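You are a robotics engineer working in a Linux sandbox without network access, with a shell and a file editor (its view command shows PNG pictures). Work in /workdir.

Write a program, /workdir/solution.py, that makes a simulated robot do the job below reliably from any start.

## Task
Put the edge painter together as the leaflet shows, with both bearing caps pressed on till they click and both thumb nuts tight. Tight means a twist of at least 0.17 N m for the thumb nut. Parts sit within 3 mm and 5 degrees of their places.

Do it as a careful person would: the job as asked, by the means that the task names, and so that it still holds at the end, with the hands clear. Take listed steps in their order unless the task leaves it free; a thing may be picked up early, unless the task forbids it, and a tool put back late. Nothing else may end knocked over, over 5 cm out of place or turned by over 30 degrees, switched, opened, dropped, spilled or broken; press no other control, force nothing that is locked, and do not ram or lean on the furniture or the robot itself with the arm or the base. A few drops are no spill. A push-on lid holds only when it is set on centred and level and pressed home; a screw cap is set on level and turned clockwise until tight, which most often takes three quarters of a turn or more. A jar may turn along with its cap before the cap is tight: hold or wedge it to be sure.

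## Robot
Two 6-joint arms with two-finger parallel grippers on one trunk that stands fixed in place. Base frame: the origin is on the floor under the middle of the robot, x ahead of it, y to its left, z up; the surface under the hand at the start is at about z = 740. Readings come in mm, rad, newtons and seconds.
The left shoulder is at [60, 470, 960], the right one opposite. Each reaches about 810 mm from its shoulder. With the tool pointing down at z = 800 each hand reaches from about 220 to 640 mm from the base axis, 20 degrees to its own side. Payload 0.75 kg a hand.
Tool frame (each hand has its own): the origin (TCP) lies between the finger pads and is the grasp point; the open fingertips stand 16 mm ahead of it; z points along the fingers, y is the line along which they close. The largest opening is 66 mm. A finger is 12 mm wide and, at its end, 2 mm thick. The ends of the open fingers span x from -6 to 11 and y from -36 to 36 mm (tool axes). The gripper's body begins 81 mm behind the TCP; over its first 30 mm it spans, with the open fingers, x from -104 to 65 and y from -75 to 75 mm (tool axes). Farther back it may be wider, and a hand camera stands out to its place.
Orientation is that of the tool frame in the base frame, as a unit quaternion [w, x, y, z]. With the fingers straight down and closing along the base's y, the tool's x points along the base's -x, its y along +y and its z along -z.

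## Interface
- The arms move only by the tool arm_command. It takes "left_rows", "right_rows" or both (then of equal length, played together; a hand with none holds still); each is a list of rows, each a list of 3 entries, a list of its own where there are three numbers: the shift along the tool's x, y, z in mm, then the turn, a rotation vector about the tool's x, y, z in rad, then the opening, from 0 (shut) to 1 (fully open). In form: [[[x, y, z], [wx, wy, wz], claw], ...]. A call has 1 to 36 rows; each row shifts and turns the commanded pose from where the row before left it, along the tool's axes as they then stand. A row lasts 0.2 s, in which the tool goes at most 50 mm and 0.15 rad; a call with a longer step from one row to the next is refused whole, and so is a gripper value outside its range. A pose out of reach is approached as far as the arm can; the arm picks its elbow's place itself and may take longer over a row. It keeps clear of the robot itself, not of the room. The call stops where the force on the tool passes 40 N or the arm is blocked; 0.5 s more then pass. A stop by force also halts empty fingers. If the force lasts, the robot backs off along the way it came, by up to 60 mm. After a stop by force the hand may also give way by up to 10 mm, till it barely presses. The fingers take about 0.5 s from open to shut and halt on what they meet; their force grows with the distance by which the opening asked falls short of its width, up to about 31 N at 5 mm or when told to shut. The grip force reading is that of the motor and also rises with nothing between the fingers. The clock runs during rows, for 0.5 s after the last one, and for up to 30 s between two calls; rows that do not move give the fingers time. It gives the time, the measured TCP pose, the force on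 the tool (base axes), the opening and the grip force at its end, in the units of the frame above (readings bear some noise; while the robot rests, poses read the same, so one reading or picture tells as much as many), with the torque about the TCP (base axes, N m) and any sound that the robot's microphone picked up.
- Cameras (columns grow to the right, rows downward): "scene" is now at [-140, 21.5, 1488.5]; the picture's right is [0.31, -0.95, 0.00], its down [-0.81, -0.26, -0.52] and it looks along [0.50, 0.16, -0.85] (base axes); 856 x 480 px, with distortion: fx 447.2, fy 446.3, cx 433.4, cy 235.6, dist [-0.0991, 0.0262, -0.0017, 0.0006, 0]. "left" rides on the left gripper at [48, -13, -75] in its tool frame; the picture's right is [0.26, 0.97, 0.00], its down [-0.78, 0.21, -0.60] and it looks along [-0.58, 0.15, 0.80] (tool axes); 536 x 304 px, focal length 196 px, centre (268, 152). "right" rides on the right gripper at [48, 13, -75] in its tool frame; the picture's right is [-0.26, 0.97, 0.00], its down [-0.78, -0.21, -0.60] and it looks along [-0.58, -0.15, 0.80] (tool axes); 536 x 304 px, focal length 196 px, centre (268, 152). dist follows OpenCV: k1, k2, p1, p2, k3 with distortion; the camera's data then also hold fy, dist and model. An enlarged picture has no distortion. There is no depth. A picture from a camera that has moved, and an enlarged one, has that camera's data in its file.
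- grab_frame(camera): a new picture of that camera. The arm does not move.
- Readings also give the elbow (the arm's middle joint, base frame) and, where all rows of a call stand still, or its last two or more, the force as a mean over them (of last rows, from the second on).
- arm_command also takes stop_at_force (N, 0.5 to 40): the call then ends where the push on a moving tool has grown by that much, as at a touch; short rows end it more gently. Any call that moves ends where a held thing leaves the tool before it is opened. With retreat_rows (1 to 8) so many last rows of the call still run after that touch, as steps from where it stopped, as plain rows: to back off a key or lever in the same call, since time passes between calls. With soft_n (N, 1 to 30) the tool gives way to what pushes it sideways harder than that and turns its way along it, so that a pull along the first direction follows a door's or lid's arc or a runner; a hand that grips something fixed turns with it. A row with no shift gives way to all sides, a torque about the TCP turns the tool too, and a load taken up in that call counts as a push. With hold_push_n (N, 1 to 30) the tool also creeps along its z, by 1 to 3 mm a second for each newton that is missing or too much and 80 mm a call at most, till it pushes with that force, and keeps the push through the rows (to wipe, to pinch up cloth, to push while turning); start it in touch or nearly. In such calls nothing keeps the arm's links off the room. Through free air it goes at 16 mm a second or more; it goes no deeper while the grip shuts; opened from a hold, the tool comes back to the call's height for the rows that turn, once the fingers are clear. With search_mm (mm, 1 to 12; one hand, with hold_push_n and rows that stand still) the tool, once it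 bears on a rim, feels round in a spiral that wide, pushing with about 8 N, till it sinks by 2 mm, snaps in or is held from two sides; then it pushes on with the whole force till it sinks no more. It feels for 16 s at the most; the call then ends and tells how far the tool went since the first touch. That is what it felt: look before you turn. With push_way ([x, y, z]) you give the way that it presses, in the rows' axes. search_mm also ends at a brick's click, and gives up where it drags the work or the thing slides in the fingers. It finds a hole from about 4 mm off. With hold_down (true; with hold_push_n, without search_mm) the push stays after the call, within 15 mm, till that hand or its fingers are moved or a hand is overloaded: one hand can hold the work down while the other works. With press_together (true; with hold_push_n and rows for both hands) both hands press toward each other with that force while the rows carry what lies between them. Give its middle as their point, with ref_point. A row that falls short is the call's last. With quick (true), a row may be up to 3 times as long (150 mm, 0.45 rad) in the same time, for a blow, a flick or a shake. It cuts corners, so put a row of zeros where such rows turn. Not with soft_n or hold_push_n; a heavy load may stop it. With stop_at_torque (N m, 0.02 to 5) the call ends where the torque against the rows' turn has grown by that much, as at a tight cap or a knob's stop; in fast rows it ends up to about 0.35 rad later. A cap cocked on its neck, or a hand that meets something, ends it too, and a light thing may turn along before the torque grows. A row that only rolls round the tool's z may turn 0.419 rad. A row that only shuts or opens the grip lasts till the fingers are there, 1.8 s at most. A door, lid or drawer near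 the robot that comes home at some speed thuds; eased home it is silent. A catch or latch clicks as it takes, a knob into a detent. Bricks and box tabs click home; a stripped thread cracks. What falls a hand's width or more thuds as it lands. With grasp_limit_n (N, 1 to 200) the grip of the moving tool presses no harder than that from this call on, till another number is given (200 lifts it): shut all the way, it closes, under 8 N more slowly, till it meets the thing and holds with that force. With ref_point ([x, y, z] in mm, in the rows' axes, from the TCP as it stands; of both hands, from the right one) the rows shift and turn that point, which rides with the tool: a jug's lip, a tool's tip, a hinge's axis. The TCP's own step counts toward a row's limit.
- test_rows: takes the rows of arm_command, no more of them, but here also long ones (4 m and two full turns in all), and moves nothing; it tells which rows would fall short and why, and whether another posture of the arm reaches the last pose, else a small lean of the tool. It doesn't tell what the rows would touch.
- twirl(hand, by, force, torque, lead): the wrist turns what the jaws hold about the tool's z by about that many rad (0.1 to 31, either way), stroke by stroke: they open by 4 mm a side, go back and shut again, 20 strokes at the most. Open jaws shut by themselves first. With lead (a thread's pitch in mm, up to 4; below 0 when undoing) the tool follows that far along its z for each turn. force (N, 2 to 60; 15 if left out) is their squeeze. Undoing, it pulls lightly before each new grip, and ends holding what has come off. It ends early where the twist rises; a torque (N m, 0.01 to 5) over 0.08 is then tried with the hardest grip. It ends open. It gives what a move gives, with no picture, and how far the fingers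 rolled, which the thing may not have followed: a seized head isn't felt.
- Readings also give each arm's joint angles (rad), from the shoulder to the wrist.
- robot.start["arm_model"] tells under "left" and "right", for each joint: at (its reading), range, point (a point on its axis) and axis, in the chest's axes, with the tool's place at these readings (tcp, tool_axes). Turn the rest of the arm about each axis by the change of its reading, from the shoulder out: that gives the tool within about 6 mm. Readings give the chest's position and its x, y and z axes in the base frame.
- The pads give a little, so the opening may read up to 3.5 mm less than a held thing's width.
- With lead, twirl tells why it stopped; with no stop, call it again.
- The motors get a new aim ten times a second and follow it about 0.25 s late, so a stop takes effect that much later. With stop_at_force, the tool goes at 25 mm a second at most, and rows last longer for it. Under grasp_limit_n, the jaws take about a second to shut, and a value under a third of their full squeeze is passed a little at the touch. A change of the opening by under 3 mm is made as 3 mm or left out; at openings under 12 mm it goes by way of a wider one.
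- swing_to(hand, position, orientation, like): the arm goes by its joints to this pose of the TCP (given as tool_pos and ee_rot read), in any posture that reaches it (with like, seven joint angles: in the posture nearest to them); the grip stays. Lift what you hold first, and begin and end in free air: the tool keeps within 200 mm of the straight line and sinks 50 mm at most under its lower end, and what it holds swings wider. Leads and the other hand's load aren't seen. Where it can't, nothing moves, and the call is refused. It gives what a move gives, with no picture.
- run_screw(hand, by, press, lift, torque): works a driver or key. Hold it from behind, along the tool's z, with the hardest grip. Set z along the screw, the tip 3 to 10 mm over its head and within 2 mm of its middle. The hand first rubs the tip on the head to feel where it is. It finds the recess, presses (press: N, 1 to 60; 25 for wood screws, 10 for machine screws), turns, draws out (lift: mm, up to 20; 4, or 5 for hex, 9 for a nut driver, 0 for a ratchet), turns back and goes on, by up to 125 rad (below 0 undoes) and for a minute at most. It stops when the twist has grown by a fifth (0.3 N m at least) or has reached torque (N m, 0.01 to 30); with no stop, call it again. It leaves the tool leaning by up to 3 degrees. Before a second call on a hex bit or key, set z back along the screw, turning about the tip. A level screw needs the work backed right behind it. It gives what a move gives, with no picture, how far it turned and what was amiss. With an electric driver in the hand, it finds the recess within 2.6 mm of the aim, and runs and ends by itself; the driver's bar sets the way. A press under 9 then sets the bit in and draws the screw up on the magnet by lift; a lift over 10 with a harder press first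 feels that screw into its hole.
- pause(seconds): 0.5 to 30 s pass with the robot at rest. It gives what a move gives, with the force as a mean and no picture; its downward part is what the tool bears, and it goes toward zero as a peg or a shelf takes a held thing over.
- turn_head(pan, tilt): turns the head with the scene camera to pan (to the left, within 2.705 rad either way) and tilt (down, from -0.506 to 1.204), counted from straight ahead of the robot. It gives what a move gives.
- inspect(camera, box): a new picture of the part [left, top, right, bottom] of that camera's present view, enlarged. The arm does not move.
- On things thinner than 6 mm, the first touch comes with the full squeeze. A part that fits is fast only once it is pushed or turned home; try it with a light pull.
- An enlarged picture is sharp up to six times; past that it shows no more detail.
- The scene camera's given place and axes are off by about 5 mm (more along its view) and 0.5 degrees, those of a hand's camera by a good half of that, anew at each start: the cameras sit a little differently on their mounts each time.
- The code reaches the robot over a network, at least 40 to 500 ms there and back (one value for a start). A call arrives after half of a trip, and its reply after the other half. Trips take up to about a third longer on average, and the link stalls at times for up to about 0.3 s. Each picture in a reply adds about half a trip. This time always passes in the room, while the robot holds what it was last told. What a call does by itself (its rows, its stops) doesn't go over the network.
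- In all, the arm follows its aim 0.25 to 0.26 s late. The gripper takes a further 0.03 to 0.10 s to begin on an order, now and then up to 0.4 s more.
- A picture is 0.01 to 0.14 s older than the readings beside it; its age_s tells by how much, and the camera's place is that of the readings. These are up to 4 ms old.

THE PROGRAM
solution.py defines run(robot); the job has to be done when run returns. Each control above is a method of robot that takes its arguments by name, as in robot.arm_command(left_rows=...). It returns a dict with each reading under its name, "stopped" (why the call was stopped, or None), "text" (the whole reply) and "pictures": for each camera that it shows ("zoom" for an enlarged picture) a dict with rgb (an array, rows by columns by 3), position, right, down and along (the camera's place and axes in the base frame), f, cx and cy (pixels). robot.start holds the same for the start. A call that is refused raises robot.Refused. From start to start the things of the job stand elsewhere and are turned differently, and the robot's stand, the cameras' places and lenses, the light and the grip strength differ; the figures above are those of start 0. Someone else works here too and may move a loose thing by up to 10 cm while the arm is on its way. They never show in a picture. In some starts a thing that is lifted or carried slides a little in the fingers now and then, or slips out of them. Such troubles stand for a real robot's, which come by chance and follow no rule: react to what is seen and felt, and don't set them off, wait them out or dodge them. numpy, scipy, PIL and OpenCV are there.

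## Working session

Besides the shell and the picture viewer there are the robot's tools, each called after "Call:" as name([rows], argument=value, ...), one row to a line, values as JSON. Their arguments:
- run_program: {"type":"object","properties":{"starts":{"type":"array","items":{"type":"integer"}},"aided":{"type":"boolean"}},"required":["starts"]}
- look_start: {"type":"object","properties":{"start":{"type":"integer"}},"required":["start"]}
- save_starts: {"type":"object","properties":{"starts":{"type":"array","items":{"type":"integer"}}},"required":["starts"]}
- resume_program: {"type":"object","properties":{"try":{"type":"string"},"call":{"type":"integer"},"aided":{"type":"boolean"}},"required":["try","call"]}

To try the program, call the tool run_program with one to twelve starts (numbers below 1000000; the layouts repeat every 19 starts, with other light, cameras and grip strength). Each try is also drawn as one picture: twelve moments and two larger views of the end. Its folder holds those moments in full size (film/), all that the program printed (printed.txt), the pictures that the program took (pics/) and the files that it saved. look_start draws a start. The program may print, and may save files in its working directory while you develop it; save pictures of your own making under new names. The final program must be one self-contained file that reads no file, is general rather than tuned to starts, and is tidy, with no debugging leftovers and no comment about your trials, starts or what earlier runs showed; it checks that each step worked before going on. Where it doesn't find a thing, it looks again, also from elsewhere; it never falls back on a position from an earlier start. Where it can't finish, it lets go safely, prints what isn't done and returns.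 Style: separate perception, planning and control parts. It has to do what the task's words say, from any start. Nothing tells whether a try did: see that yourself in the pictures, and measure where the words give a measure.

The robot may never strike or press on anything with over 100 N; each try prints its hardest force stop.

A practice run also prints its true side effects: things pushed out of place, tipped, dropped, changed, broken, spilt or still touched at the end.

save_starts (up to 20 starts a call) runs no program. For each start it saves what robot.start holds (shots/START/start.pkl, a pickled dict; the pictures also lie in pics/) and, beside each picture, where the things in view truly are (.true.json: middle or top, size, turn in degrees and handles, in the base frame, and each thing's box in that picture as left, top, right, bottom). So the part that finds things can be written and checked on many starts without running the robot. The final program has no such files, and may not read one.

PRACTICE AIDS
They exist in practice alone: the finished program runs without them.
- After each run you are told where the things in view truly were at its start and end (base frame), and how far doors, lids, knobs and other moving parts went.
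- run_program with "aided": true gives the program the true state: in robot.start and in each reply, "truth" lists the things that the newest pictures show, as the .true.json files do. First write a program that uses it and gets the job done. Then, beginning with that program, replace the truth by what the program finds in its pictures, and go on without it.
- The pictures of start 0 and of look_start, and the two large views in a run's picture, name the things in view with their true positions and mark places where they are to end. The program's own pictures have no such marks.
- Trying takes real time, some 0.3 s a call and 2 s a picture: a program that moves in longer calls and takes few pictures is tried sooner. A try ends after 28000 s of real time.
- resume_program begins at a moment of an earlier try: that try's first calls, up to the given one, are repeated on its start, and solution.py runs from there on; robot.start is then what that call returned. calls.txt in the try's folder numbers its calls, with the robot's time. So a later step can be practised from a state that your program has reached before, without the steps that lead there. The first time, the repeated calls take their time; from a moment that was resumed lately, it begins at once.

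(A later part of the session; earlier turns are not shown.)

```bash
cd /workdir && cat src/a_geom.py src/b_kin.py src/c_shape.py src/d_parts.py
```

```text
"""Assembles the edge painter with two soft arms that are guided by their hand cameras.

Lengths are in mm and angles in rad; a pose is a 4 x 4 matrix. The file has five parts: geometry,
models of the things, perception, planning and control; the job itself comes last.
"""
import contextlib
import itertools

import cv2
import numpy as np
from scipy.spatial import ConvexHull
from scipy.spatial.transform import Rotation

# ======================================================================== geometry

DEG = np.pi / 180
EX, EY, EZ = np.eye(3)


def rot(vector):
    """Rotation matrix of a rotation vector."""
    return cv2.Rodrigues(np.asarray(vector, float))[0]


def rotvec(matrix):
    return Rotation.from_matrix(matrix[:3, :3]).as_rotvec()


def pose(position=(0, 0, 0), rotation=None):
    result = np.eye(4)
    result[:3, 3] = position
    if rotation is not None:
        result[:3, :3] = rotation
    return result


def poses(positions, rotations):
    result = np.zeros(rotations.shape[:-2] + (4, 4))
    result[..., :3, :3], result[..., :3, 3], result[..., 3, 3] = rotations, positions, 1
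    return result


def turn(axis, angle):
    return pose(rotation=rot(axis * angle))


def shift(x=0.0, y=0.0, z=0.0):
    return pose((x, y, z))


def inv(p):
    return pose(-p[:3, :3].T @ p[:3, 3], p[:3, :3].T)


def apply(p, points):
    """The points as seen from outside the pose, or from outside each of many poses."""
    return np.asarray(points, float) @ np.swapaxes(p[..., :3, :3], -1, -2) + (p[..., None, :3, 3] if p.ndim > 2 else p[:3, 3])


def nudged(p, step):
    """The pose shifted by step[:3] and turned about its own origin by step[3:], in outer axes."""
    return pose(p[:3, 3] + step[:3], rot(step[3:]) @ p[:3, :3])


def offset(p, reference):
    """The step for which nudged(reference, step) is p."""
    return np.r_[p[:3, 3] - reference[:3, 3], rotvec(p[:3, :3] @ reference[:3, :3].T)]


def spread(shifts, degrees, axes=np.eye(4)):
    """Covariance of a step, from its standard deviations along and about the axes of a pose."""
    both = np.kron(np.eye(2), axes[:3, :3])
    return both @ np.diag(np.r_[shifts * np.ones(3), degrees * np.full(3, DEG)] ** 2) @ both.T


def unit(v):
    return v / np.maximum(np.linalg.norm(v, axis=-1, keepdims=True), 1e-9)


def norm(v):
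    return float(np.linalg.norm(v))


def heading(v):
    return float(np.arctan2(v[1], v[0]))


def angle_between(a, b):
    return float(np.arccos(np.clip(unit(a) @ unit(b), -1, 1)))


def corners(low, high):
    return np.array(list(itertools.product(*zip(low, high))), float)


def grid(low, high, step):
    """Points of the plane z = 0, in rows of equal y."""
    return np.stack(np.meshgrid(*(np.arange(a, b + 1e-6, step) for a, b in zip(low, high)), 0.0), -1)[:, :, 0]


class Linkage:
    """Kinematics of one arm. Its joints: base yaw, shoulder, elbow, forearm roll, wrist pitch, tool roll."""
    UPPER, CRANK, FORE, HAND = np.hypot(300, 59.55), np.arctan2(59.55, 300), 300.0, 200.0
    LOW = np.array([-2.9, -1.7, 0.5, -1.9, 0.2, -2.98])
    HIGH = np.array([2.9, 1.185, 2.9, 1.9, 2.13, 2.98])

    def __init__(self, hand):
        self.side = 1.0 if hand == "left" else -1.0
        self.shoulder = np.array([60.0, 470.0 * self.side, 960.0])

    def _frames(self, q):
        """A point on each joint's axis, the axes, and the pose of the tool."""
        base = rot(-self.side * q[0] * EZ)
        fore = base @ rot((q[1] + q[2]) * EY)
        rolled = fore @ rot(-self.side * q[3] * EZ)
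        tool = rolled @ rot(q[4] * EY) @ rot(-self.side * q[5] * EZ)
        elbow = self.shoulder + self.UPPER * (base @ rot((q[1] + self.CRANK) * EY))[:, 2]
        wrist = elbow + self.FORE * fore[:, 2]
        points = np.array([self.shoulder, self.shoulder, elbow, wrist, wrist, wrist])
        axes = np.array([-self.side * EZ, base[:, 1], base[:, 1], -self.side * fore[:, 2], rolled[:, 1], -self.side * tool[:, 2]])
        return points, axes, pose(wrist + self.HAND * tool[:, 2], tool)

    def tool(self, q):
        return self._frames(q)[2]

    def jacobian(self, q):
        points, axes, tool = self._frames(q)
        return np.hstack([np.cross(axes, tool[:3, 3] - points), axes]).T

    def loads(self, q):
        """Roughly the torque (N m) that gravity puts on each joint."""
        points, axes, tool = self._frames(q)
        middles = (points[1:4] + np.vstack([points[2:4], tool[:3, 3]])) / 2
        torques = np.zeros(6)
        for weight, middle, carriers in zip((7.8, 7.8, 8.8), middles, (2, 3, 5)):
            lever = middle - points
            torques[:carriers] += 1e-3 * weight * (axes[:, 1] * lever[:, 0] - axes[:, 0] * lever[:, 1])[:carriers]
        return torques

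    def joints(self, tools):
        """The joint angles for one or many poses of the tool, with the elbow up; NaN where the arm is too short."""
        x, y, z = np.moveaxis(tools[..., :3, 3] - self.HAND * tools[..., :3, 2] - self.shoulder, -1, 0)
        span, yaw, slope = np.sqrt(x * x + y * y + z * z), np.arctan2(y, x), np.arctan2(np.hypot(x, y), z)
        with np.errstate(invalid="ignore"):
            upper = slope - np.arccos((self.UPPER ** 2 + span ** 2 - self.FORE ** 2) / (2 * self.UPPER * span))
            fore = slope + np.arccos((self.FORE ** 2 + span ** 2 - self.UPPER ** 2) / (2 * self.FORE * span))
        cy, sy, cf, sf = np.cos(yaw), np.sin(yaw), np.cos(fore), np.sin(fore)
        axes = np.array([[cy * cf, sy * cf, -sf], [-sy, cy, 0 * cy], [cy * sf, sy * sf, cf]])
        m = np.moveaxis(axes, (0, 1), (-2, -1)) @ tools[..., :3, :3]
        return np.stack([-self.side * yaw, upper - self.CRANK, fore - upper + self.CRANK,
                         -self.side * np.arctan2(m[..., 1, 2], m[..., 0, 2]), np.arccos(m[..., 2, 2].clip(-1, 1)),
                         -self.side * np.arctan2(m[..., 2, 1], -m[..., 2, 0])], -1)

    def fused(self, q, tool):
        """The joint angles that agree best with coarse readings of them and with a reading of the tool's pose."""
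        weights = np.diag([4e-3] * 3 + [0.55] * 3)
        system = np.vstack([weights @ self.jacobian(q), np.eye(6)])
        return q + np.linalg.lstsq(system, np.r_[weights @ offset(tool, self.tool(q)), np.zeros(6)], rcond=None)[0]

    def allows(self, q, margin=0.0):
        return ((q > self.LOW + margin) & (q < self.HIGH - margin)).all(-1)

# ======================================================================== models

class Shape:
    """A rigid thing: sample points on its edges, and convex solids that block the view and the way.

    An edge sample holds its place, its direction, the normals of the two faces that meet there, the
    radius by which it is rounded, a weight and a kind.
    """
    EDGE, BARREL, LINE = 0, 1, 2

    def __init__(self, spacing):
        self.spacing = spacing
        self.samples = np.zeros((0, 15))
        self.solids = []
        self.skin = np.zeros((0, 3))

    def _add(self, points, along, first, second, radius, weight, kind):
        block = np.zeros((len(points), 15))
        for k, column in enumerate((points, along, first, second)):
            block[:, 3 * k:3 * k + 3] = column
        block[:, 12:] = radius, weight, kind
        self.samples = np.vstack([self.samples, block])

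    def edge(self, a, b, first, second, radius=0.0, weight=1.0, kind=EDGE, trim=0.6):
        a, b = np.asarray(a, float), np.asarray(b, float)
        length = norm(b - a)
        count = max(1, round((length - 2 * trim) / self.spacing))
        along = (b - a) / length
        places = trim + (np.arange(count) + 0.5) / count * (length - 2 * trim)
        inward = radius * (np.asarray(first) + second) / (1 + np.dot(first, second)) if kind == self.EDGE else 0
        self._add(a - inward + places[:, None] * along, along, first, second, radius, weight, kind)

    def ring(self, centre, axis, radius, hole=False, weight=1.0, rounding=0.0):
        """The rim of a round face that looks along axis, or of a hole in such a face."""
        count = max(10, round(2 * np.pi * radius / self.spacing))
        u = unit(np.cross(axis, EX if abs(axis[0]) < 0.9 else EY))
        angles = np.arange(count)[:, None] * 2 * np.pi / count
        out = np.cos(angles) * u + np.sin(angles) * np.cross(axis, u)
        side = -out if hole else out
        self._add(centre + radius * out - rounding * (side + axis), np.cross(axis, out), axis, side, rounding, weight, self.EDGE)

    def solid(self, points, shrink=0.15):
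        """The hull of the points. It hides things only where they lie deeper behind it than shrink."""
        hull = ConvexHull(points)
        planes = np.unique(hull.equations.round(5), axis=0)
        self.solids.append(np.column_stack([planes, planes[:, 3] + shrink]))
        pairs = {tuple(sorted(np.delete(face, k))) for face, near, plane in zip(hull.simplices, hull.neighbors, hull.equations)
                 for k in range(3) if not np.allclose(plane, hull.equations[near[k]], atol=1e-4)}
        lines = [np.linspace(a, b, min(2 + int(norm(b - a) / 5), 14)) for a, b in hull.points[sorted(pairs)]]
        self.skin = np.unique(np.vstack([self.skin] + lines).round(2), axis=0)

    def join(self, other, place, edges=True):
        """Takes in another shape that stands at a pose."""
        r, t = place[:3, :3], place[:3, 3]
        if edges:
            s = other.samples
            self.samples = np.vstack([self.samples, np.hstack([apply(place, s[:, :3]), s[:, 3:6] @ r.T, s[:, 6:9] @ r.T,
                                                               s[:, 9:12] @ r.T, s[:, 12:]])])
        for planes in other.solids:
            normals = planes[:, :3] @ r.T
            self.solids.append(np.hstack([normals, planes[:, 3:] - (normals @ t)[:, None]]))
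        self.skin = np.vstack([self.skin, apply(place, other.skin)])
        return self

    def block(self, low, high, shrink=0.15):
        self.solid(corners(low, high), shrink)

    def prism(self, outline, axis, start, end, radius=0.0, weights=(1, 1, 1), corner=0.0):
        """Edges of an outline (anticlockwise about the axis) drawn out from start to end.

        The weights are those of the edges at the start, along the axis and at the end.
        """
        w = np.eye(3)[axis]
        points = np.asarray(outline, float) @ np.eye(3)[[(axis + 1) % 3, (axis + 2) % 3]]
        following = np.roll(points, -1, 0)
        normals = unit(np.cross(following - points, w))
        for k, (a, b, n) in enumerate(zip(points, following, normals)):
            for level, facing, weight in ((start, -w, weights[0]), (end, w, weights[2])):
                if weight and norm(b - a) > 2 * corner + 1.5:
                    self.edge(a + level * w, b + level * w, facing, n, radius, weight, trim=0.6 + 0.7 * max(corner, radius))
            if weights[1] and np.cross(normals[k - 1], n) @ w > 0:
                self.edge(a + start * w, a + end * w, normals[k - 1], n, max(corner, radius), weights[1], trim=0.6 + radius)

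    def box(self, low, high, radius=0.0, weights=(1, 1, 1), corner=0.0):
        outline = [(low[0], low[1]), (high[0], low[1]), (high[0], high[1]), (low[0], high[1])]
        self.prism(outline, 2, low[2], high[2], radius, weights, corner)
        self.block(low, high, 0.15 + 0.45 * max(radius, corner))

    def cylinder(self, start, end, radius, weights=(1, 1, 1), rounding=0.0):
        start, end = np.asarray(start, float), np.asarray(end, float)
        axis = unit(end - start)
        for centre, facing, weight in ((start, -axis, weights[0]), (end, axis, weights[2])):
            if weight:
                self.ring(centre, facing, radius, weight=weight, rounding=rounding)
        if weights[1]:
            for side in (1, -1):
                self.edge(start, end, 0, 0, side * radius, weights[1], self.BARREL, 0.5 + rounding)
        u = unit(np.cross(axis, EX if abs(axis[0]) < 0.9 else EY))
        rim = np.array([rot(axis * k * np.pi / 6) @ u * radius for k in range(12)])
        self.solid(np.vstack([start + rim, end + rim]), 0.1 + 0.4 * rounding)

    def seen_from(self, eye):
        """Places, directions, weights and kinds of the samples that face the eye, and which are outlines."""
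        s = self.samples
        points, along, first, second = s[:, 0:3], s[:, 3:6], s[:, 6:9], s[:, 9:12]
        radius, weight, kind = s[:, 12:13], s[:, 13], s[:, 14]
        sight = unit(eye - points)
        a, b = (first * sight).sum(1), (second * sight).sum(1)
        across = unit(np.cross(along, sight))
        middle = unit(first + second)
        outline = (kind == self.BARREL) | ((kind == self.EDGE) & (np.minimum(a, b) < 0.06))
        sign = np.where((across * middle).sum(1) < 0, -1.0, 1.0)[:, None]
        points = points + radius * np.where(outline[:, None], across * sign, middle)
        facing = (kind != self.EDGE) | (np.maximum(a, b) > 0.1)
        facing &= np.abs((along * sight).sum(1)) < 0.97
        weight = weight * np.where((kind == self.EDGE) & ~outline, 0.6 / (1 + radius[:, 0]) ** 2, 1.0)
        return points[facing], along[facing], weight[facing], kind[facing], outline[facing]

    def _planes(self):
        return np.vstack(self.solids), np.cumsum([0] + [len(s) for s in self.solids[:-1]])

    def distance(self, points):
        """How far the nearest of the points is from the solids at least; below zero if it lies inside."""
        outside = np.maximum(self.skin.min(0) - points, points - self.skin.max(0)).max(1)
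        near = points[outside < 12]
        if not len(near):
            return outside.min()
        planes, starts = self._planes()
        return np.maximum.reduceat(near @ planes[:, :3].T + planes[:, 3], starts, 1).min()

    def clearance(self, other, place):
        """The room between this shape and another that stands at a pose."""
        return min(self.distance(apply(place, other.skin)), other.distance(apply(inv(place), self.skin)))

    def hides(self, points, eye):
        """Whether the solids stand between each point and the eye."""
        hidden = np.zeros(len(points), bool)
        if self.solids and len(points):
            planes, starts = self._planes()
            here = points @ planes[:, :3].T + planes[:, 4]
            there = eye @ planes[:, :3].T + planes[:, 4]
            crossing = here / np.where(np.abs(here - there) < 1e-9, 1e-9, here - there)
            enter = np.where(here > 0, np.where(there > 0, 2.0, crossing), 0.0)
            leave = np.where((here <= 0) & (there > 0), crossing, 1.0)
            hidden = (np.maximum.reduceat(enter, starts, 1) < np.minimum.reduceat(leave, starts, 1)).any(1)
        return hidden



def bearing_posts(shape, half, inner, outer, foot, top, slot):
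    """Two posts across the y axis, each with a slot for the roller's axle that ends at the height slot."""
    outline = [(foot, -half), (top, -half), (top, -3.5), (slot, -3.5), (slot, 3.5), (top, 3.5), (top, half), (foot, half)]
    for near, far in ((inner, outer), (-outer, -inner)):
        shape.prism(outline, 1, near, far, 0.5)
        shape.block((-half, near, 0), (half, far, slot), 0.4)
        for side in (1, -1):
            shape.block((3.5 * side, near, 0), (half * side, far, top), 0.4)


def frame_shape():
    shape = Shape(2.0)
    shape.box((-80, -42, 0), (80, 42, 12), 1.0, (0.6, 1, 1))
    bearing_posts(shape, 15, 18.5, 28.5, 12, 45.5, 35.5)
    for k in (1, -1):
        for x in (9, -9):
            shape.cylinder((x, 23.5 * k, 45.5), (x, 23.5 * k, 52), 1.5, (0, 0.4, 0.3), 1.0)
        shape.cylinder((62 * k, 28 * k, 12), (62 * k, 28 * k, 50), 8, (0.3, 1, 1.5))
        shape.cylinder((62 * k, 28 * k, 50), (62 * k, 28 * k, 65), 2.9, (0, 1, 0.5), 1.5)
        shape.box((31 * k - 2, -15, 12), (31 * k + 2, 15, 16), 0.3, (0.3, 0.5, 1))
    return shape


def trough_shape():
    shape = Shape(1.5)
    shape.prism([(-28, -18), (28, -18), (28, 18), (-28, 18)], 2, 0, 22, 1.0, corner=3)
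    shape.prism([(-25, -15), (-25, 15), (25, 15), (25, -15)], 2, 0, 22, 0.8, (0, 0, 1), 1.5)
    for k in (1, -1):
        shape.block((25 * k, -16, 0), (28 * k, 16, 22), 0.6)
        shape.block((-26, 15 * k, 0), (26, 18 * k, 22), 0.6)
    shape.block((-26, -16, 0), (26, 16, 3), 0.6)
    return shape


def wiper_shape():
    shape = Shape(1.0)
    shape.prism([(0, -8.5), (22, -8.5), (22, 8.5), (0, 8.5), (0, 2), (9, 2), (9, -2), (0, -2)], 1, -14.5, 14.5, 0.4)
    shape.block((-8.5, -14.5, 9), (8.5, 14.5, 22), 0.35)
    for k in (1, -1):
        shape.block((2 * k, -14.5, 0), (8.5 * k, 14.5, 22), 0.35)
    return shape


def roller_shape():
    shape = Shape(1.5)
    shape.cylinder((0, -12, 0), (0, 12, 0), 16.1, rounding=1.0)
    for k in (1, -1):
        shape.cylinder((0, 12 * k, 0), (0, 17.2 * k, 0), 4, (0.5, 1, 0.5), 0.5)
        shape.cylinder((0, 17.2 * k, 0), (0, 28 * k, 0), 2.95, (0, 1, 1), 0.3)
    return shape


def cradle_shape():
    shape = Shape(1.5)
    shape.box((-25, -30, 0), (25, 30, 4.7), 0.8, (0.6, 1, 1))
    bearing_posts(shape, 12, 20, 28.2, 4.7, 27.7, 21)
    return shape


def cap_shape():
    shape = Shape(0.8)
    shape.box((-15, -5, -6), (15, 5, 6), 0.3, corner=2)
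    for x in (9, -9):
        shape.ring(np.array([x, 0, -6]), -EZ, 2.4, True, 0.4)
    return shape


def deck_shape():
    shape = Shape(2.0)
    for k in (1, -1):
        outline = k * np.array([(30, -17, 0), (76.3, -17, 0), (76.3, 40.8, 0), (48, 40.8, 0), (48, 17, 0), (30, 17, 0)])
        for a, b in zip(outline, outline[1:]):
            out = unit(np.cross(b - a, EZ))
            shape.edge(a + 3 * EZ, b + 3 * EZ, EZ, out, trim=3)
            shape.edge(a, b, -EZ, out, weight=0.3, trim=3)
        shape.edge((14.2 * k, -13, 3), (14.2 * k, 13, 3), EZ, -k * EX)
        shape.ring(np.array([62 * k, 28 * k, 3]), EZ, 3.2, True, 1.5)
        shape.block((14.2 * k, -17, 0), (76.3 * k, 17, 3))
        shape.block((48 * k, 0, 0), (76.3 * k, 40.8 * k, 3))
        shape.box((-30, 15.35 * k - 1.65, 0), (30, 15.35 * k + 1.65, 16.7), 0.4, (0.3, 1, 1))
    return shape


def nut_shape():
    shape = Shape(0.8)
    shape.cylinder((0, 0, -7), (0, 0, 7), 10.8)
    for k in (1, -1):
        shape.ring(7 * k * EZ, k * EZ, 3.3, True)
    return shape


def mat_shape(whole):
    """The cutting mat of this workplace, about its middle, and the two mats beside it.

    Either their far and side outlines, or the outlines and lines as far as nothing is likely to lie on them.
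    """
    shape = Shape(5.0)
    for low, high, first in ((-240, 240, -180), (270, 750, 310), (-780, -300, -720)):
        shape.prism([(-200, low), (200, low), (200, high), (-200, high)], 2, -1, 0, weights=(0, 0, 1))
        for x in (-188, *range(-170, 140, 50)):
            shape.edge((x, low + 14, 0), (x, high - 14, 0), EZ, EZ, kind=Shape.LINE)
        for y in (low + 12, high - 12, *range(first, high - 15, 50)):
            shape.edge((-186, y, 0), (160, y, 0), EZ, EZ, kind=Shape.LINE)
    x, y, kind = shape.samples[:, [0, 1, 14]].T
    shape.samples = shape.samples[(kind == Shape.EDGE) & (x > -150) if whole else (x < 165) & (y > -345) & (y < 420)]
    return shape


def plate_shape():
    """The plate on which the robot's arms stand, in the base frame."""
    shape = Shape(1.0)
    shape.block((-100, -700, 780), (195, 700, 800))
    return shape


class Gripper:
    """The hand, in the axes of its tool."""
    TIP, TIP_HALF_WIDTH, WIDEST = np.array([4.1, 0.0, 15.35]), 4.7, 66.0
    _shapes = {}

    @classmethod
    def shape(cls, gap):
        gap = round(gap * 5) / 5
        if gap not in cls._shapes:
            shape = cls._shapes[gap] = Shape(1.5)
            for side in (1, -1):
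                cls._add_finger(shape, side, gap)
            shape.block((-104, -75, -120), (65, 75, -81), 25)
            shape.block((-50, -50, -250), (50, 50, -120))
        return cls._shapes[gap]

    @staticmethod
    def _add_finger(shape, side, gap):
        def point(x, z, thickness=0.0):
            return np.array([x, side * (gap / 2 - 0.2 + 0.098 * (15.35 - z) + thickness), z])

        front, back, heel = point(8.7, 15.35), point(-0.55, 15.35), point(-21.95, -45)
        outer, knuckle = point(8.7, 15.35, 3.5), point(19.7, -32.75, 15.7)
        for a, b, weight in ((front, back, 2), (back, heel, 1), (outer, outer + 0.6 * (knuckle - outer), 1),
                             (point(1.5, 2), point(10.3, -37.1), 0.5)):
            shape.edge(a, b, 0, 0, 0, weight, Shape.BARREL)
        shape.solid([front, back, outer, point(-0.55, 15.35, 2), point(-24.5, -53), point(-24.5, -53, 19), point(19.7, -32.75),
                     knuckle, point(17.6, -53), point(17.6, -53, 19)], -1.0)
        shape.block(point(9.6, -37, 0.5), point(25.6, -53, 20), -0.5)
        shape.block(point(-24, -50), point(20, -81, 19))


class Pinch:
    """A way to hold a thing, from any side round the line along which the fingers close.

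    The fingers aim at a point. reach tells how far past it their tips may go: toward the bottom and the other three
    sides in turn, or one figure for all sides. Only a pinch that fits can put the thing on its seat.
    """

    def __init__(self, close, width, point, reach, dislike=0.0, fits=True):
        self.close, self.width, self.point, self.reach, self.dislike = close, width, point, reach, dislike
        self.misfit = 0.0 if fits else np.inf

    def grips(self):
        """Poses of the tool in the thing's axes."""
        bottom = -EZ if abs(self.close[2]) < 0.5 else -EX
        sides = [rot(self.close * k * np.pi / 2) @ bottom for k in range(4)]
        for step, close in itertools.product(range(48), (self.close, -self.close)):
            ahead = rot(self.close * step * np.pi / 24) @ bottom
            axes = np.column_stack([np.cross(close, ahead), close, ahead])
            depth = self.reach if np.isscalar(self.reach) else min(
                (room - Gripper.TIP_HALF_WIDTH * abs(side @ axes[:, 0])) / (side @ ahead)
                for side, room in zip(sides, self.reach) if side @ ahead > 0.55)
            yield pose(self.point + depth * ahead - axes @ Gripper.TIP, axes)


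class Kind:
    """What is known of one kind of thing.

    colour: its brightness, redness and yellowness against the mat's, and their tolerances. rests: its poses on the
    table, the likeliest first; it may be put down in the first few, its stages. twins: turns after which it looks the
    same. axle: the axis about which it is round.
    """

    def __init__(self, name, shape, colour, rests, pinches=(), stages=1, twins=(np.eye(4), turn(EZ, np.pi)), axle=None):
        self.name, self.shape, self.colour, self.twins, self.axle = name, shape, np.array(colour), twins, axle
        self.rests = [shift(z=-apply(r, shape.skin)[:, 2].min()) @ r for r in rests]
        self.stages = self.rests[:stages]
        self.radius = np.linalg.norm(shape.skin[:, :2], axis=1).max()
        pairs = [(grip, pinch) for pinch in pinches for grip in pinch.grips()]
        self.grips = np.array([grip for grip, _ in pairs])
        self.widths, self.dislikes, self.misfits = (np.array([getattr(pinch, name) for _, pinch in pairs]) for name in ("width", "dislike", "misfit"))

    def box(self, place, margin):
        """The corners of a box round it at a pose."""
        return apply(place, corners(self.shape.skin.min(0) - margin, self.shape.skin.max(0) + margin))

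    def sits(self, place, seat):
        """Whether a measured pose is that of a seat, as nearly as a picture can tell."""
        miss = offset(place, seat)
        turned = norm(miss[3:]) if self.axle is None else angle_between(place[:3, :3] @ self.axle, seat[:3, :3] @ self.axle)
        return abs(miss[2]) < 2.2 and norm(miss[:2]) < 3 and turned < 5 * DEG

    def headings(self, rest):
        """The turns about the vertical in which it looks different in this rest."""
        up = rest[2, :3]
        if self.axle is not None and abs(self.axle @ up) > 0.9:
            return [0.0]
        halved = self.axle is not None or (abs(up[2]) > 0.9 and len(self.twins) > 1)
        return np.arange(0, np.pi if halved else 2 * np.pi, min(4 / self.radius, np.pi / 14))


UPRIGHT, ON_SIDE, ON_END, OVERTURNED = np.eye(4), turn(EX, np.pi / 2), turn(EY, np.pi / 2), turn(EX, np.pi)
BLUE, WHITE = ((-0.1, -0.28, -0.34), (0.6, 0.13, 0.13)), ((0.55, 0.09, 0.09), (0.35, 0.13, 0.13))
RED, BLACK = ((-0.3, 1.1, 0.2), (0.9, 0.55, 0.3)), ((-1.0, 0.12, 0.12), (0.72, 0.2, 0.22))
BRASS, WOOD = ((-0.1, 0.33, 1.1), (1.0, 0.2, 0.48)), ((-0.15, 0.37, 0.8), (0.6, 0.15, 0.33))
IN_CRADLE = shift(z=24)

FRAME = Kind("frame", frame_shape(), BLUE, [UPRIGHT], [Pinch(EY, 57, (0, 0, 30), (6, 8, 6, 8))])
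TROUGH = Kind("trough", trough_shape(), WHITE, [UPRIGHT, ON_SIDE, OVERTURNED], [
    Pinch(EX, 56, (0, 0, 12), (4, 10, 6, 10)), Pinch(EY, 36, (0, 0, 11), (6, 10, 6, 10), fits=False),
    *(Pinch(EX, 56, (0, y, 15), (4, 4, 4, 4), 3.0, False) for y in (8, -8))], 2)
WIPER = Kind("wiper", wiper_shape(), RED, [UPRIGHT, ON_END, ON_SIDE, OVERTURNED], [
    Pinch(EX, 17, (0, 0, 13), (5, 9, 6, 9)), Pinch(EY, 29, (0, 0, 15), (4, 5, 4, 5), 0.2)], 3)
ROLLER = Kind("roller", roller_shape(), BRASS, [UPRIGHT], [
    Pinch(EY, 24, (0, 0, 0), -7.0), Pinch(EX, 32, (0, 0, 0), (6, 9, 6, 9), 3.0, False)], axle=EY)
CRADLE = Kind("cradle", cradle_shape(), WOOD, [UPRIGHT])
FULL_CRADLE = Kind("cradle", cradle_shape().join(ROLLER.shape, IN_CRADLE), WOOD, [UPRIGHT])
CAP = Kind("bearing cap", cap_shape(), BLACK, [ON_SIDE, UPRIGHT, OVERTURNED], [
    Pinch(EX, 30, (0, 0, 0), (3.5, 2.8, 3.5, 2.8)), Pinch(EY, 10, (0, 0, 0), (3.5, 10, 3.5, 10), 0.5, False),
    Pinch(EZ, 12, (0, 0, 0), (10, 2.8, 10, 2.8), 0.5, False)], 2)
DECK = Kind("deck", deck_shape(), WHITE, [UPRIGHT], [
    Pinch(EY, 34, (0, 0, 10), (0.5, 20, 4, 20)), *(Pinch(EY, 34, (x, 0, 9), (6, 10, 4, 10), 2.0, False) for x in (20, -20))])
NUT = Kind("thumb nut", nut_shape(), BRASS, [UPRIGHT, ON_SIDE], [
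    Pinch(rot(EZ * k * np.pi / 4) @ EY, 22, (0, 0, 0), (4, 7, 4, 7)) for k in range(4)], twins=(UPRIGHT, OVERTURNED), axle=EZ)
MAT, MAT_OUTLINE, PLATE = mat_shape(False), mat_shape(True), plate_shape()

SEATS = {TROUGH: [shift(z=12)], WIPER: [shift(26.5, 0, 24), shift(-26.5, 0, 24)], ROLLER: [shift(z=38.5)],
         CAP: [shift(0, 23.5, 51.5), shift(0, -23.5, 51.5)], DECK: [shift(z=50)], NUT: [shift(62, 28, 60), shift(-62, -28, 60)]}
ENTRY = {TROUGH: 33.5, WIPER: 10.0, ROLLER: 10.0, CAP: 6.5, DECK: 15.0, NUT: 12.0}  # height over the seat at which it meets the frame
THREAD_LENGTH, THREAD_PITCH = 6.3, 1.0
REST_HEIGHT = {CAP: 1.5, NUT: THREAD_LENGTH}  # height over the seat at which it rests till it is fastened
```

```bash
cd /workdir && cat src/e_fit.py src/f_world.py src/g_calib.py
```

```text
# ======================================================================== perception: fitting models to pictures

class Picture:
    """A picture without distortion, with its lens and the pose that the robot gives for its camera."""

    def __init__(self, data):
        self.rgb = np.asarray(data["rgb"], np.float32)
        self.f = float(data["f"])
        self.centre = np.array([data["cx"], data["cy"]], float) - 0.5
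        u, _, v = np.linalg.svd(np.column_stack([data["right"], data["down"], data["along"]]))
        self.camera = pose(data["position"], u @ v)
        self.size = np.array(self.rgb.shape[1::-1])
        if data.get("dist") is not None:
            lens = np.array([[self.f, 0, self.centre[0]], [0, data.get("fy", self.f), self.centre[1]], [0, 0, 1]])
            ideal = lens.copy()
            ideal[1, 1] = self.f
            self.rgb = cv2.undistort(self.rgb, lens, np.asarray(data["dist"], float), None, ideal)
        self.tone = 16 * np.sqrt(cv2.GaussianBlur(self.rgb, (0, 0), 0.6).clip(0) + 4)
        self.drift = np.eye(4)
        self._evidence = {}

    def project(self, points):
        """Pixels of points that are given in the camera's axes."""
        return self.centre + self.f * points[..., :2] / np.maximum(points[..., 2:], 1.0)

    def rays(self, pixels):
        flat = (np.asarray(pixels, float) - self.centre) / self.f
        return np.concatenate([flat, np.ones(flat.shape[:-1] + (1,))], -1)

    def contains(self, pixels, margin=0):
        return ((pixels >= margin) & (pixels <= self.size - 1 - margin)).all(-1)

    def sample(self, image, pixels):
        grid = pixels.reshape(len(pixels), -1, 2).astype(np.float32)
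        values = cv2.remap(image, grid, None, cv2.INTER_LINEAR, borderMode=cv2.BORDER_REPLICATE)
        return values.reshape(pixels.shape[:-1] + image.shape[2:])

    def evidence(self, reach):
        """For each of eight directions, a map of how clearly an edge of that direction runs within reach."""
        if reach not in self._evidence:
            right, down = (cv2.Sobel(self.tone, cv2.CV_32F, *d, scale=1 / 8) for d in ((1, 0), (0, 1)))
            slopes = [np.linalg.norm(np.cos(a) * down - np.sin(a) * right, axis=2) for a in np.arange(8) * np.pi / 8]
            disc = cv2.getStructuringElement(cv2.MORPH_ELLIPSE, (2 * (reach // 2) + 1,) * 2)
            maps = []
            for k in range(8):
                edge = cv2.GaussianBlur(slopes[k] - 1.5 * slopes[k - 4], (0, 0), 0.8).clip(0)
                edge = cv2.GaussianBlur(cv2.dilate(edge ** 2 / (edge ** 2 + 2.5 ** 2), disc), (0, 0), 0.5 * reach)
                maps.append(edge - 0.6 * cv2.blur(edge, (8 * reach + 1,) * 2))
            self._evidence[reach] = np.pad(np.array(maps), ((0, 0), (1, 1), (1, 1)))
        return self._evidence[reach]

    def agreement(self, views, points, along, weight, reach):
        """How well edge samples agree with the picture when each of many poses carries them into the camera's axes."""
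        maps, scores = self.evidence(reach), []
        points, along = points.astype(np.float32), along.astype(np.float32)
        for part in np.array_split(views.astype(np.float32), 1 + len(views) * len(points) // 200000):
            seen, way = part[:, :3, :3] @ points.T + part[:, :3, 3:], part[:, :3, :3] @ along.T
            flat = seen[:, :2] / np.maximum(seen[:, 2:], 1.0)
            way = way[:, :2] - flat * way[:, 2:]
            direction = np.rint(np.arctan2(way[:, 1], way[:, 0]) * (8 / np.pi)).astype(int) % 8
            column, row = ((self.f * flat[:, k] + (self.centre[k] + 1.5)).clip(0, self.size[k] + 1).astype(int) for k in (0, 1))
            scores.append(maps[direction, row, column] @ weight)
        return np.concatenate(scores) / max(weight.sum(), 1e-6)


class Body:
    """A shape at a pose. With a covariance a fit may move it; a body that is not shown only hides others."""

    def __init__(self, shape, place, covariance=None, shown=True):
        self.shape, self.pose, self.prior, self.shown = shape, place, place, shown
        self.covariance = covariance
        self.information = None if covariance is None else np.linalg.inv(covariance)
        self.support, self.count = 0.0, 0


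class Traces:
    """For one picture: the visible edge samples of all bodies, and the edges found across each of them."""
    PEAKS = 5

    def __init__(self, picture, camera, bodies, reach, stride=1):
        self.picture = picture
        to_camera = inv(camera.pose @ picture.drift)
        blockers = bodies + [camera] * (camera.shape is not None)
        eyes = [inv(to_camera @ body.pose)[:3, 3] for body in blockers]
        blocks = []
        for index, body in enumerate(bodies):
            if not body.shown or not len(body.shape.samples):
                continue
            points, along, weight, kind, outline = (c[::stride] for c in body.shape.seen_from(eyes[index]))
            seen = apply(to_camera @ body.pose, points)
            keep = np.flatnonzero((seen[:, 2] > 25) & picture.contains(picture.project(seen), 3))
            for other, eye in zip(blockers, eyes):
                keep = keep[~other.shape.hides(apply(inv(other.pose) @ body.pose, points[keep]), eye)]
            pixels = picture.project(seen[keep])
            ahead = picture.project(apply(to_camera @ body.pose, points[keep] + 0.1 * along[keep])) - pixels
            apart = np.linalg.norm(ahead, axis=1) * 10 * body.shape.spacing * stride
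            blocks.append(np.column_stack([np.full(len(keep), index), points[keep], pixels, unit(ahead),
                                           weight[keep] * np.clip(apart / 4, 0.2, 1.0), kind[keep], outline[keep], along[keep]]))
        table = np.vstack(blocks) if blocks else np.zeros((0, 14))
        self.body, self.points, self.pixels = table[:, 0].astype(int), table[:, 1:4], table[:, 4:6]
        self.along, self.weight = table[:, 6:8], table[:, 8]
        self.across = self.along[:, ::-1] * [1, -1]
        self.line, self.outline, self.direction = table[:, 9] == Shape.LINE, table[:, 10] > 0, table[:, 11:]
        if len(table) and reach:
            self._search(int(np.ceil(reach)) + 3)

    def _search(self, reach):
        steps = np.arange(-reach, reach + 1.0)
        grid = (self.pixels[:, None, None] + steps[None, :, None, None] * self.across[:, None, None]
                + np.arange(-2.4, 2.5, 1.2)[None, None, :, None] * self.along[:, None, None])
        profile = self.picture.sample(self.picture.tone, grid).mean(2)
        slope = np.linalg.norm(profile[:, 3:-1] - profile[:, 1:-3], axis=2) / 2
        grey = profile.mean(2)
        ridge = 2.5 * (grey[:, 2:-2] - np.maximum(grey[:, 4:], grey[:, :-4]) * 0.5 - (grey[:, 4:] + grey[:, :-4]) * 0.25)
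        response = np.where(self.line[:, None], ridge, slope)
        left, mid, right = response[:, :-2], response[:, 1:-1], response[:, 2:]
        height = np.where((mid > left) & (mid >= right), mid.clip(0), 0)
        place = steps[3:-3] + 0.5 * (left - right) / np.minimum(left - 2 * mid + right, -1e-6)
        best = np.argsort(-height, 1)[:, :self.PEAKS + reach // 6]
        height = np.take_along_axis(height, best, 1)
        self.found = np.take_along_axis(place, best, 1).clip(-reach, reach)
        self.strength = height ** 2 / (height ** 2 + 5.0 ** 2) * np.sqrt(height / (height.max(1, keepdims=True) + 1e-6))

    def linearise(self, camera, bodies):
        """Each sample's shift across its edge since the search, and how that grows as its body or the camera moves."""
        places = np.array([body.pose for body in bodies])[self.body]
        lever = np.einsum("nij,nj->ni", places[:, :3, :3], self.points)
        world = lever + places[:, :3, 3]
        view = camera.pose @ self.picture.drift
        seen = apply(inv(view), world)
        moved = ((self.picture.project(seen) - self.pixels) * self.across).sum(1)
        depth = np.maximum(seen[:, 2:], 1.0)
        gradient = self.picture.f / depth * np.column_stack([self.across, -(self.across * seen[:, :2] / depth).sum(1)])
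        gradient = gradient @ view[:3, :3].T
        return (moved, np.hstack([gradient, np.cross(lever, gradient)]),
                -np.hstack([gradient, np.cross(world - camera.pose[:3, 3], gradient)]))

    def match(self, moved, blur):
        """The distance from each sample to the edge that suits it, and the trust in that edge."""
        gaps = self.found - moved[:, None]
        liking = self.strength * np.exp(-0.5 * (gaps / blur) ** 2)
        total = liking.sum(1)
        return (liking * gaps).sum(1) / (total + 1e-9), total / (total + 0.15)


def fit(pictures, camera, bodies, blurs=(5.0, 3.0, 1.8, 1.1)):
    """Moves the camera and the bodies, as far as their spreads allow, till their edges lie on the pictures' edges.

    All pictures come from the same camera pose. Each body is told which share of its edges was found.
    """
    free = [b for b in [camera] + bodies if b.information is not None]
    slot = {id(b): slice(6 * k, 6 * k + 6) for k, b in enumerate(free)}
    traces, normal = [], np.eye(6 * len(free))
    for blur in blurs:
        traces = [Traces(p, camera, bodies, 2.5 * blur + 1, 2 if blur > 2.5 else 1) for p in pictures]
        traces = [t for t in traces if len(t.body)]
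        for _ in range(5):
            normal, right = np.zeros((6 * len(free),) * 2), np.zeros(6 * len(free))
            for b in free:
                normal[slot[id(b)], slot[id(b)]] = b.information
                right[slot[id(b)]] = b.information @ offset(b.prior, b.pose)
            for trace in traces:
                moved, by_body, by_camera = trace.linearise(camera, bodies)
                gap, trust = trace.match(moved, blur)
                jacobian = np.zeros((len(gap), len(right)))
                if id(camera) in slot:
                    jacobian[:, slot[id(camera)]] = by_camera
                for index, b in enumerate(bodies):
                    if id(b) in slot:
                        jacobian[trace.body == index, slot[id(b)]] = by_body[trace.body == index]
                weighted = jacobian * (trust * trace.weight / blur ** 2)[:, None]
                normal += weighted.T @ jacobian
                right += weighted.T @ gap
            step = np.linalg.solve(normal, right)
            for b in free:
                b.pose = nudged(b.pose, 1.3 * step[slot[id(b)]])
    covariance = np.linalg.inv(normal)
    for b in free:
        b.covariance = covariance[slot[id(b)], slot[id(b)]]
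    hits, totals, counts = np.zeros((3, len(bodies)))
    for trace in traces:
        trust = trace.match(trace.linearise(camera, bodies)[0], 0.9)[1]
        hits += np.bincount(trace.body, trust * trace.weight, len(bodies))
        totals += np.bincount(trace.body, trace.weight, len(bodies))
        counts += np.bincount(trace.body, minlength=len(bodies))
    for b, hit, total, count in zip(bodies, hits, totals, counts):
        b.support, b.count = hit / max(total, 1e-6), int(count)
    camera.support, camera.count = hits.sum() / max(totals.sum(), 1e-6), int(counts.sum())


def scattered(places, covariance, count, random):
    """Poses drawn at random round the given ones."""
    steps = random.multivariate_normal(np.zeros(6), covariance, count * len(places))
    steps[::count] = 0
    result = np.repeat(places, count, 0)
    result[:, :3, :3] = Rotation.from_rotvec(steps[:, 3:]).as_matrix() @ result[:, :3, :3]
    result[:, :3, 3] += steps[:, :3]
    return result


def wide_fit(pictures, camera, bodies, mover, tries=3000):
    """A fit in which the mover, the camera or a body, may be far off. The first picture is searched for it."""
    random = np.random.default_rng(0)
    trace = Traces(pictures[0], camera, bodies, 0)
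    own = np.flatnonzero([mover is camera or bodies[k] is mover for k in trace.body])
    if len(own) < 8:
        return fit(pictures, camera, bodies)
    own = own[::1 + len(own) // 400]
    places = np.array([body.pose if mover is camera else np.eye(4) for body in bodies])[trace.body[own]]
    points = np.einsum("nij,nj->ni", places[:, :3, :3], trace.points[own]) + places[:, :3, 3]
    along = np.einsum("nij,nj->ni", places[:, :3, :3], trace.direction[own])
    best = mover.pose[None]
    for scale, count, reach, keep in ((1.2, tries, 6, 24), (0.3, tries // 24, 4, 12), (0.12, tries // 24, 2, 4)):
        guesses = scattered(best, scale ** 2 * mover.covariance, count, random)
        views = np.linalg.inv(guesses) if mover is camera else inv(camera.pose) @ guesses
        scores = pictures[0].agreement(views, points, along, trace.weight[own], reach)
        if len(best) > 1:
            champions = scores.reshape(-1, count).argmax(1) + count * np.arange(len(best))
            guesses, scores = guesses[champions], scores[champions]
        best = guesses[np.argsort(-scores)[:keep]]
    starts, results = [body.pose for body in bodies], []
    for guess in [mover.pose, *best]:
        for body, start in zip(bodies, starts):
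            body.pose = start
        mover.pose = guess
        fit(pictures[:1], camera, bodies, (3.0, 1.8, 1.1))
        miss = offset(mover.pose, mover.prior)
        results.append((mover.support - 0.002 * miss @ mover.information @ miss, [b.pose for b in [camera] + bodies]))
    for body, place in zip([camera] + bodies, max(results, key=lambda result: result[0])[1]):
        body.pose = place
    fit(pictures, camera, bodies, (3.0, 1.8, 1.1))



# ======================================================================== perception: what is where

class Trouble(Exception):
    """A step did not work."""


class Thing:
    """One part. It is loose on the table, in a hand, seated on the frame at the pose seat, or lost and without a pose."""

    def __init__(self, kind):
        self.kind, self.pose, self.covariance = kind, None, None
        self.seat, self.held, self.done = None, False, False
        self.seen, self.examined = False, False
        self.empty_places, self.failures = [], 0

    def put(self, place, millimetres, degrees):
        """Notes that it stands at a pose, as surely as the figures say."""
        self.pose, self.covariance = place, spread((millimetres, millimetres, 0.1), (0.1, 0.1, degrees))

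    @property
    def loose(self):
        return self.pose is not None and self.seat is None and not self.held


class World:
    """The workplace: the mat, the parts, and the room that they leave."""
    TABLE = 740.0
    ABOVE_ALL = TABLE + 92

    def __init__(self):
        self.mat = None
        self.frame, self.cradle, self.roller, self.deck, self.trough, self.wiper = map(Thing, (FRAME, CRADLE, ROLLER, DECK, TROUGH, WIPER))
        self.caps, self.nuts = [Thing(CAP), Thing(CAP)], [Thing(NUT), Thing(NUT)]
        self.things = [self.frame, self.cradle, self.roller, self.deck, self.trough, self.wiper, *self.nuts, *self.caps]

    def assembly(self, without=None):
        """The frame with what is seated on it, as one shape."""
        shape = Shape(FRAME.shape.spacing).join(FRAME.shape, np.eye(4))
        for thing in self.things:
            if thing.seat is not None and thing is not without:
                shape.join(thing.kind.shape, thing.seat)
        return shape

    def open_seats(self, kind):
        """The poses on the frame that a thing of this kind may still take."""
        taken = [thing.seat[:3, 3] for thing in self.things if thing.kind is kind and thing.seat is not None]
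        spins = [np.eye(4)] if kind.axle is None else [turn(kind.axle, k * np.pi / 24) for k in range(-6, 7)]
        carrier = shift(self.trough.seat[0, 3] if kind is WIPER and self.trough.seat is not None else 0)
        return np.array([carrier @ seat @ twin @ spin for seat in SEATS[kind] if all(norm(seat[:2, 3] - other[:2]) > 5 for other in taken)
                         for twin in kind.twins for spin in spins])

    def lost(self):
        return [thing for thing in self.things if thing.pose is None and thing.seat is None]

    def standing(self, without=None):
        """The things that stand on the table, each with its shape."""
        return [(thing, self.assembly(without) if thing is self.frame else thing.kind.shape)
                for thing in self.things if thing.loose and thing is not without]

    def room(self, points):
        """How far each point keeps from the table, the robot's base plate, the leaflets and the neighbours' work."""
        x, y, z = np.moveaxis(apply(inv(self.mat), points), -1, 0)
        plate = np.maximum(points[..., 0] - 195, points[..., 2] - 850)
        return np.minimum.reduce([z, plate, 0.8 * (170 + 0.72 * z - x), np.maximum(302 - y, z - 32),
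                                  np.maximum(y + 351, z - 35), np.maximum(y + 395, z - 62)])

    def clearance(self, shape, place, standing):
        """The room that a shape at a pose has among the standing things."""
        return min([shape.clearance(other, inv(place) @ thing.pose) for thing, other in standing], default=np.inf)


class Calibration:
    """A Kalman filter for where a tool truly is at given joint readings.

    Its state: the joints' offsets, their bending under load, errors in the poses of the shoulder and of the
    fingers, and a rest that fades as the arm moves on.
    """
    OFFSETS, BENDING, SHOULDER, FINGERS, REST = slice(0, 6), slice(6, 12), slice(12, 18), slice(18, 24), slice(24, 30)
    REST_SPREAD = spread(0.6, 0.12)

    def __init__(self, linkage):
        self.linkage = linkage
        self.state = np.zeros(30)
        self.covariance = np.diag(np.r_[np.array([0.8, 0.8, 0.8, 2.5, 2.5, 2.5, 0.001, 0.08, 0.15, 0.5, 0.5, 0.001]) * DEG, np.zeros(18)] ** 2)
        for block, covariance in ((self.SHOULDER, spread(5, 0.3)), (self.FINGERS, spread(0.7, 0.2)), (self.REST, self.REST_SPREAD)):
            self.covariance[block, block] = covariance

    def _ends(self, state):
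        shoulder = pose(self.linkage.shoulder)
        return nudged(shoulder, state[self.SHOULDER]) @ inv(shoulder), nudged(np.eye(4), state[self.FINGERS])

    def tool(self, q, state=None):
        state = self.state if state is None else state
        before, after = self._ends(state)
        bent = q + state[self.OFFSETS] + state[self.BENDING] * self.linkage.loads(q)
        return nudged(before @ self.linkage.tool(bent) @ after, state[self.REST])

    def rough_joints(self, tools):
        before, after = self._ends(self.state)
        typical = self.state[self.OFFSETS] + self.state[self.BENDING] * np.array([0, 7, 3.3, 0, 0, 0])
        return self.linkage.joints(inv(before) @ tools @ inv(after)) - typical

    def joints(self, tool):
        """The readings at which the tool has this pose; NaN if it is out of reach."""
        before, after = self._ends(self.state)
        bent = self.linkage.joints(inv(before) @ nudged(tool, -self.state[self.REST]) @ inv(after))
        return bent - self.state[self.OFFSETS] - self.state[self.BENDING] * self.linkage.loads(np.nan_to_num(bent))

    def fade(self, travel):
        kept = np.exp(-travel / 0.5)
        self.state[self.REST] *= kept
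        self.covariance[self.REST] *= kept
        self.covariance[:, self.REST] *= kept
        self.covariance[self.REST, self.REST] += (1 - kept ** 2) * self.REST_SPREAD

    def doubt(self, amount):
        self.covariance[self.REST, self.REST] += amount * spread(3, 0.7)

    def _slopes(self, q, mount):
        camera = self.tool(q) @ mount
        return np.column_stack([offset(self.tool(q, self.state + 1e-4 * step) @ mount, camera) * 1e4 for step in np.eye(30)])

    def camera(self, q, mount):
        """The pose of the hand's camera, and its covariance."""
        slopes = self._slopes(q, mount)
        return self.tool(q) @ mount, slopes @ self.covariance @ slopes.T

    def learn(self, q, mount, camera):
        """Takes in the camera's fitted pose."""
        slopes = self._slopes(q, mount)
        expected = slopes @ self.covariance @ slopes.T
        gain = self.covariance @ slopes.T @ np.linalg.inv(expected)
        for _ in range(3):
            self.state += gain @ offset(camera.pose, self.tool(q) @ mount)
        self.covariance -= gain @ (expected - camera.covariance) @ gain.T
        self.covariance = (self.covariance + self.covariance.T) / 2
```

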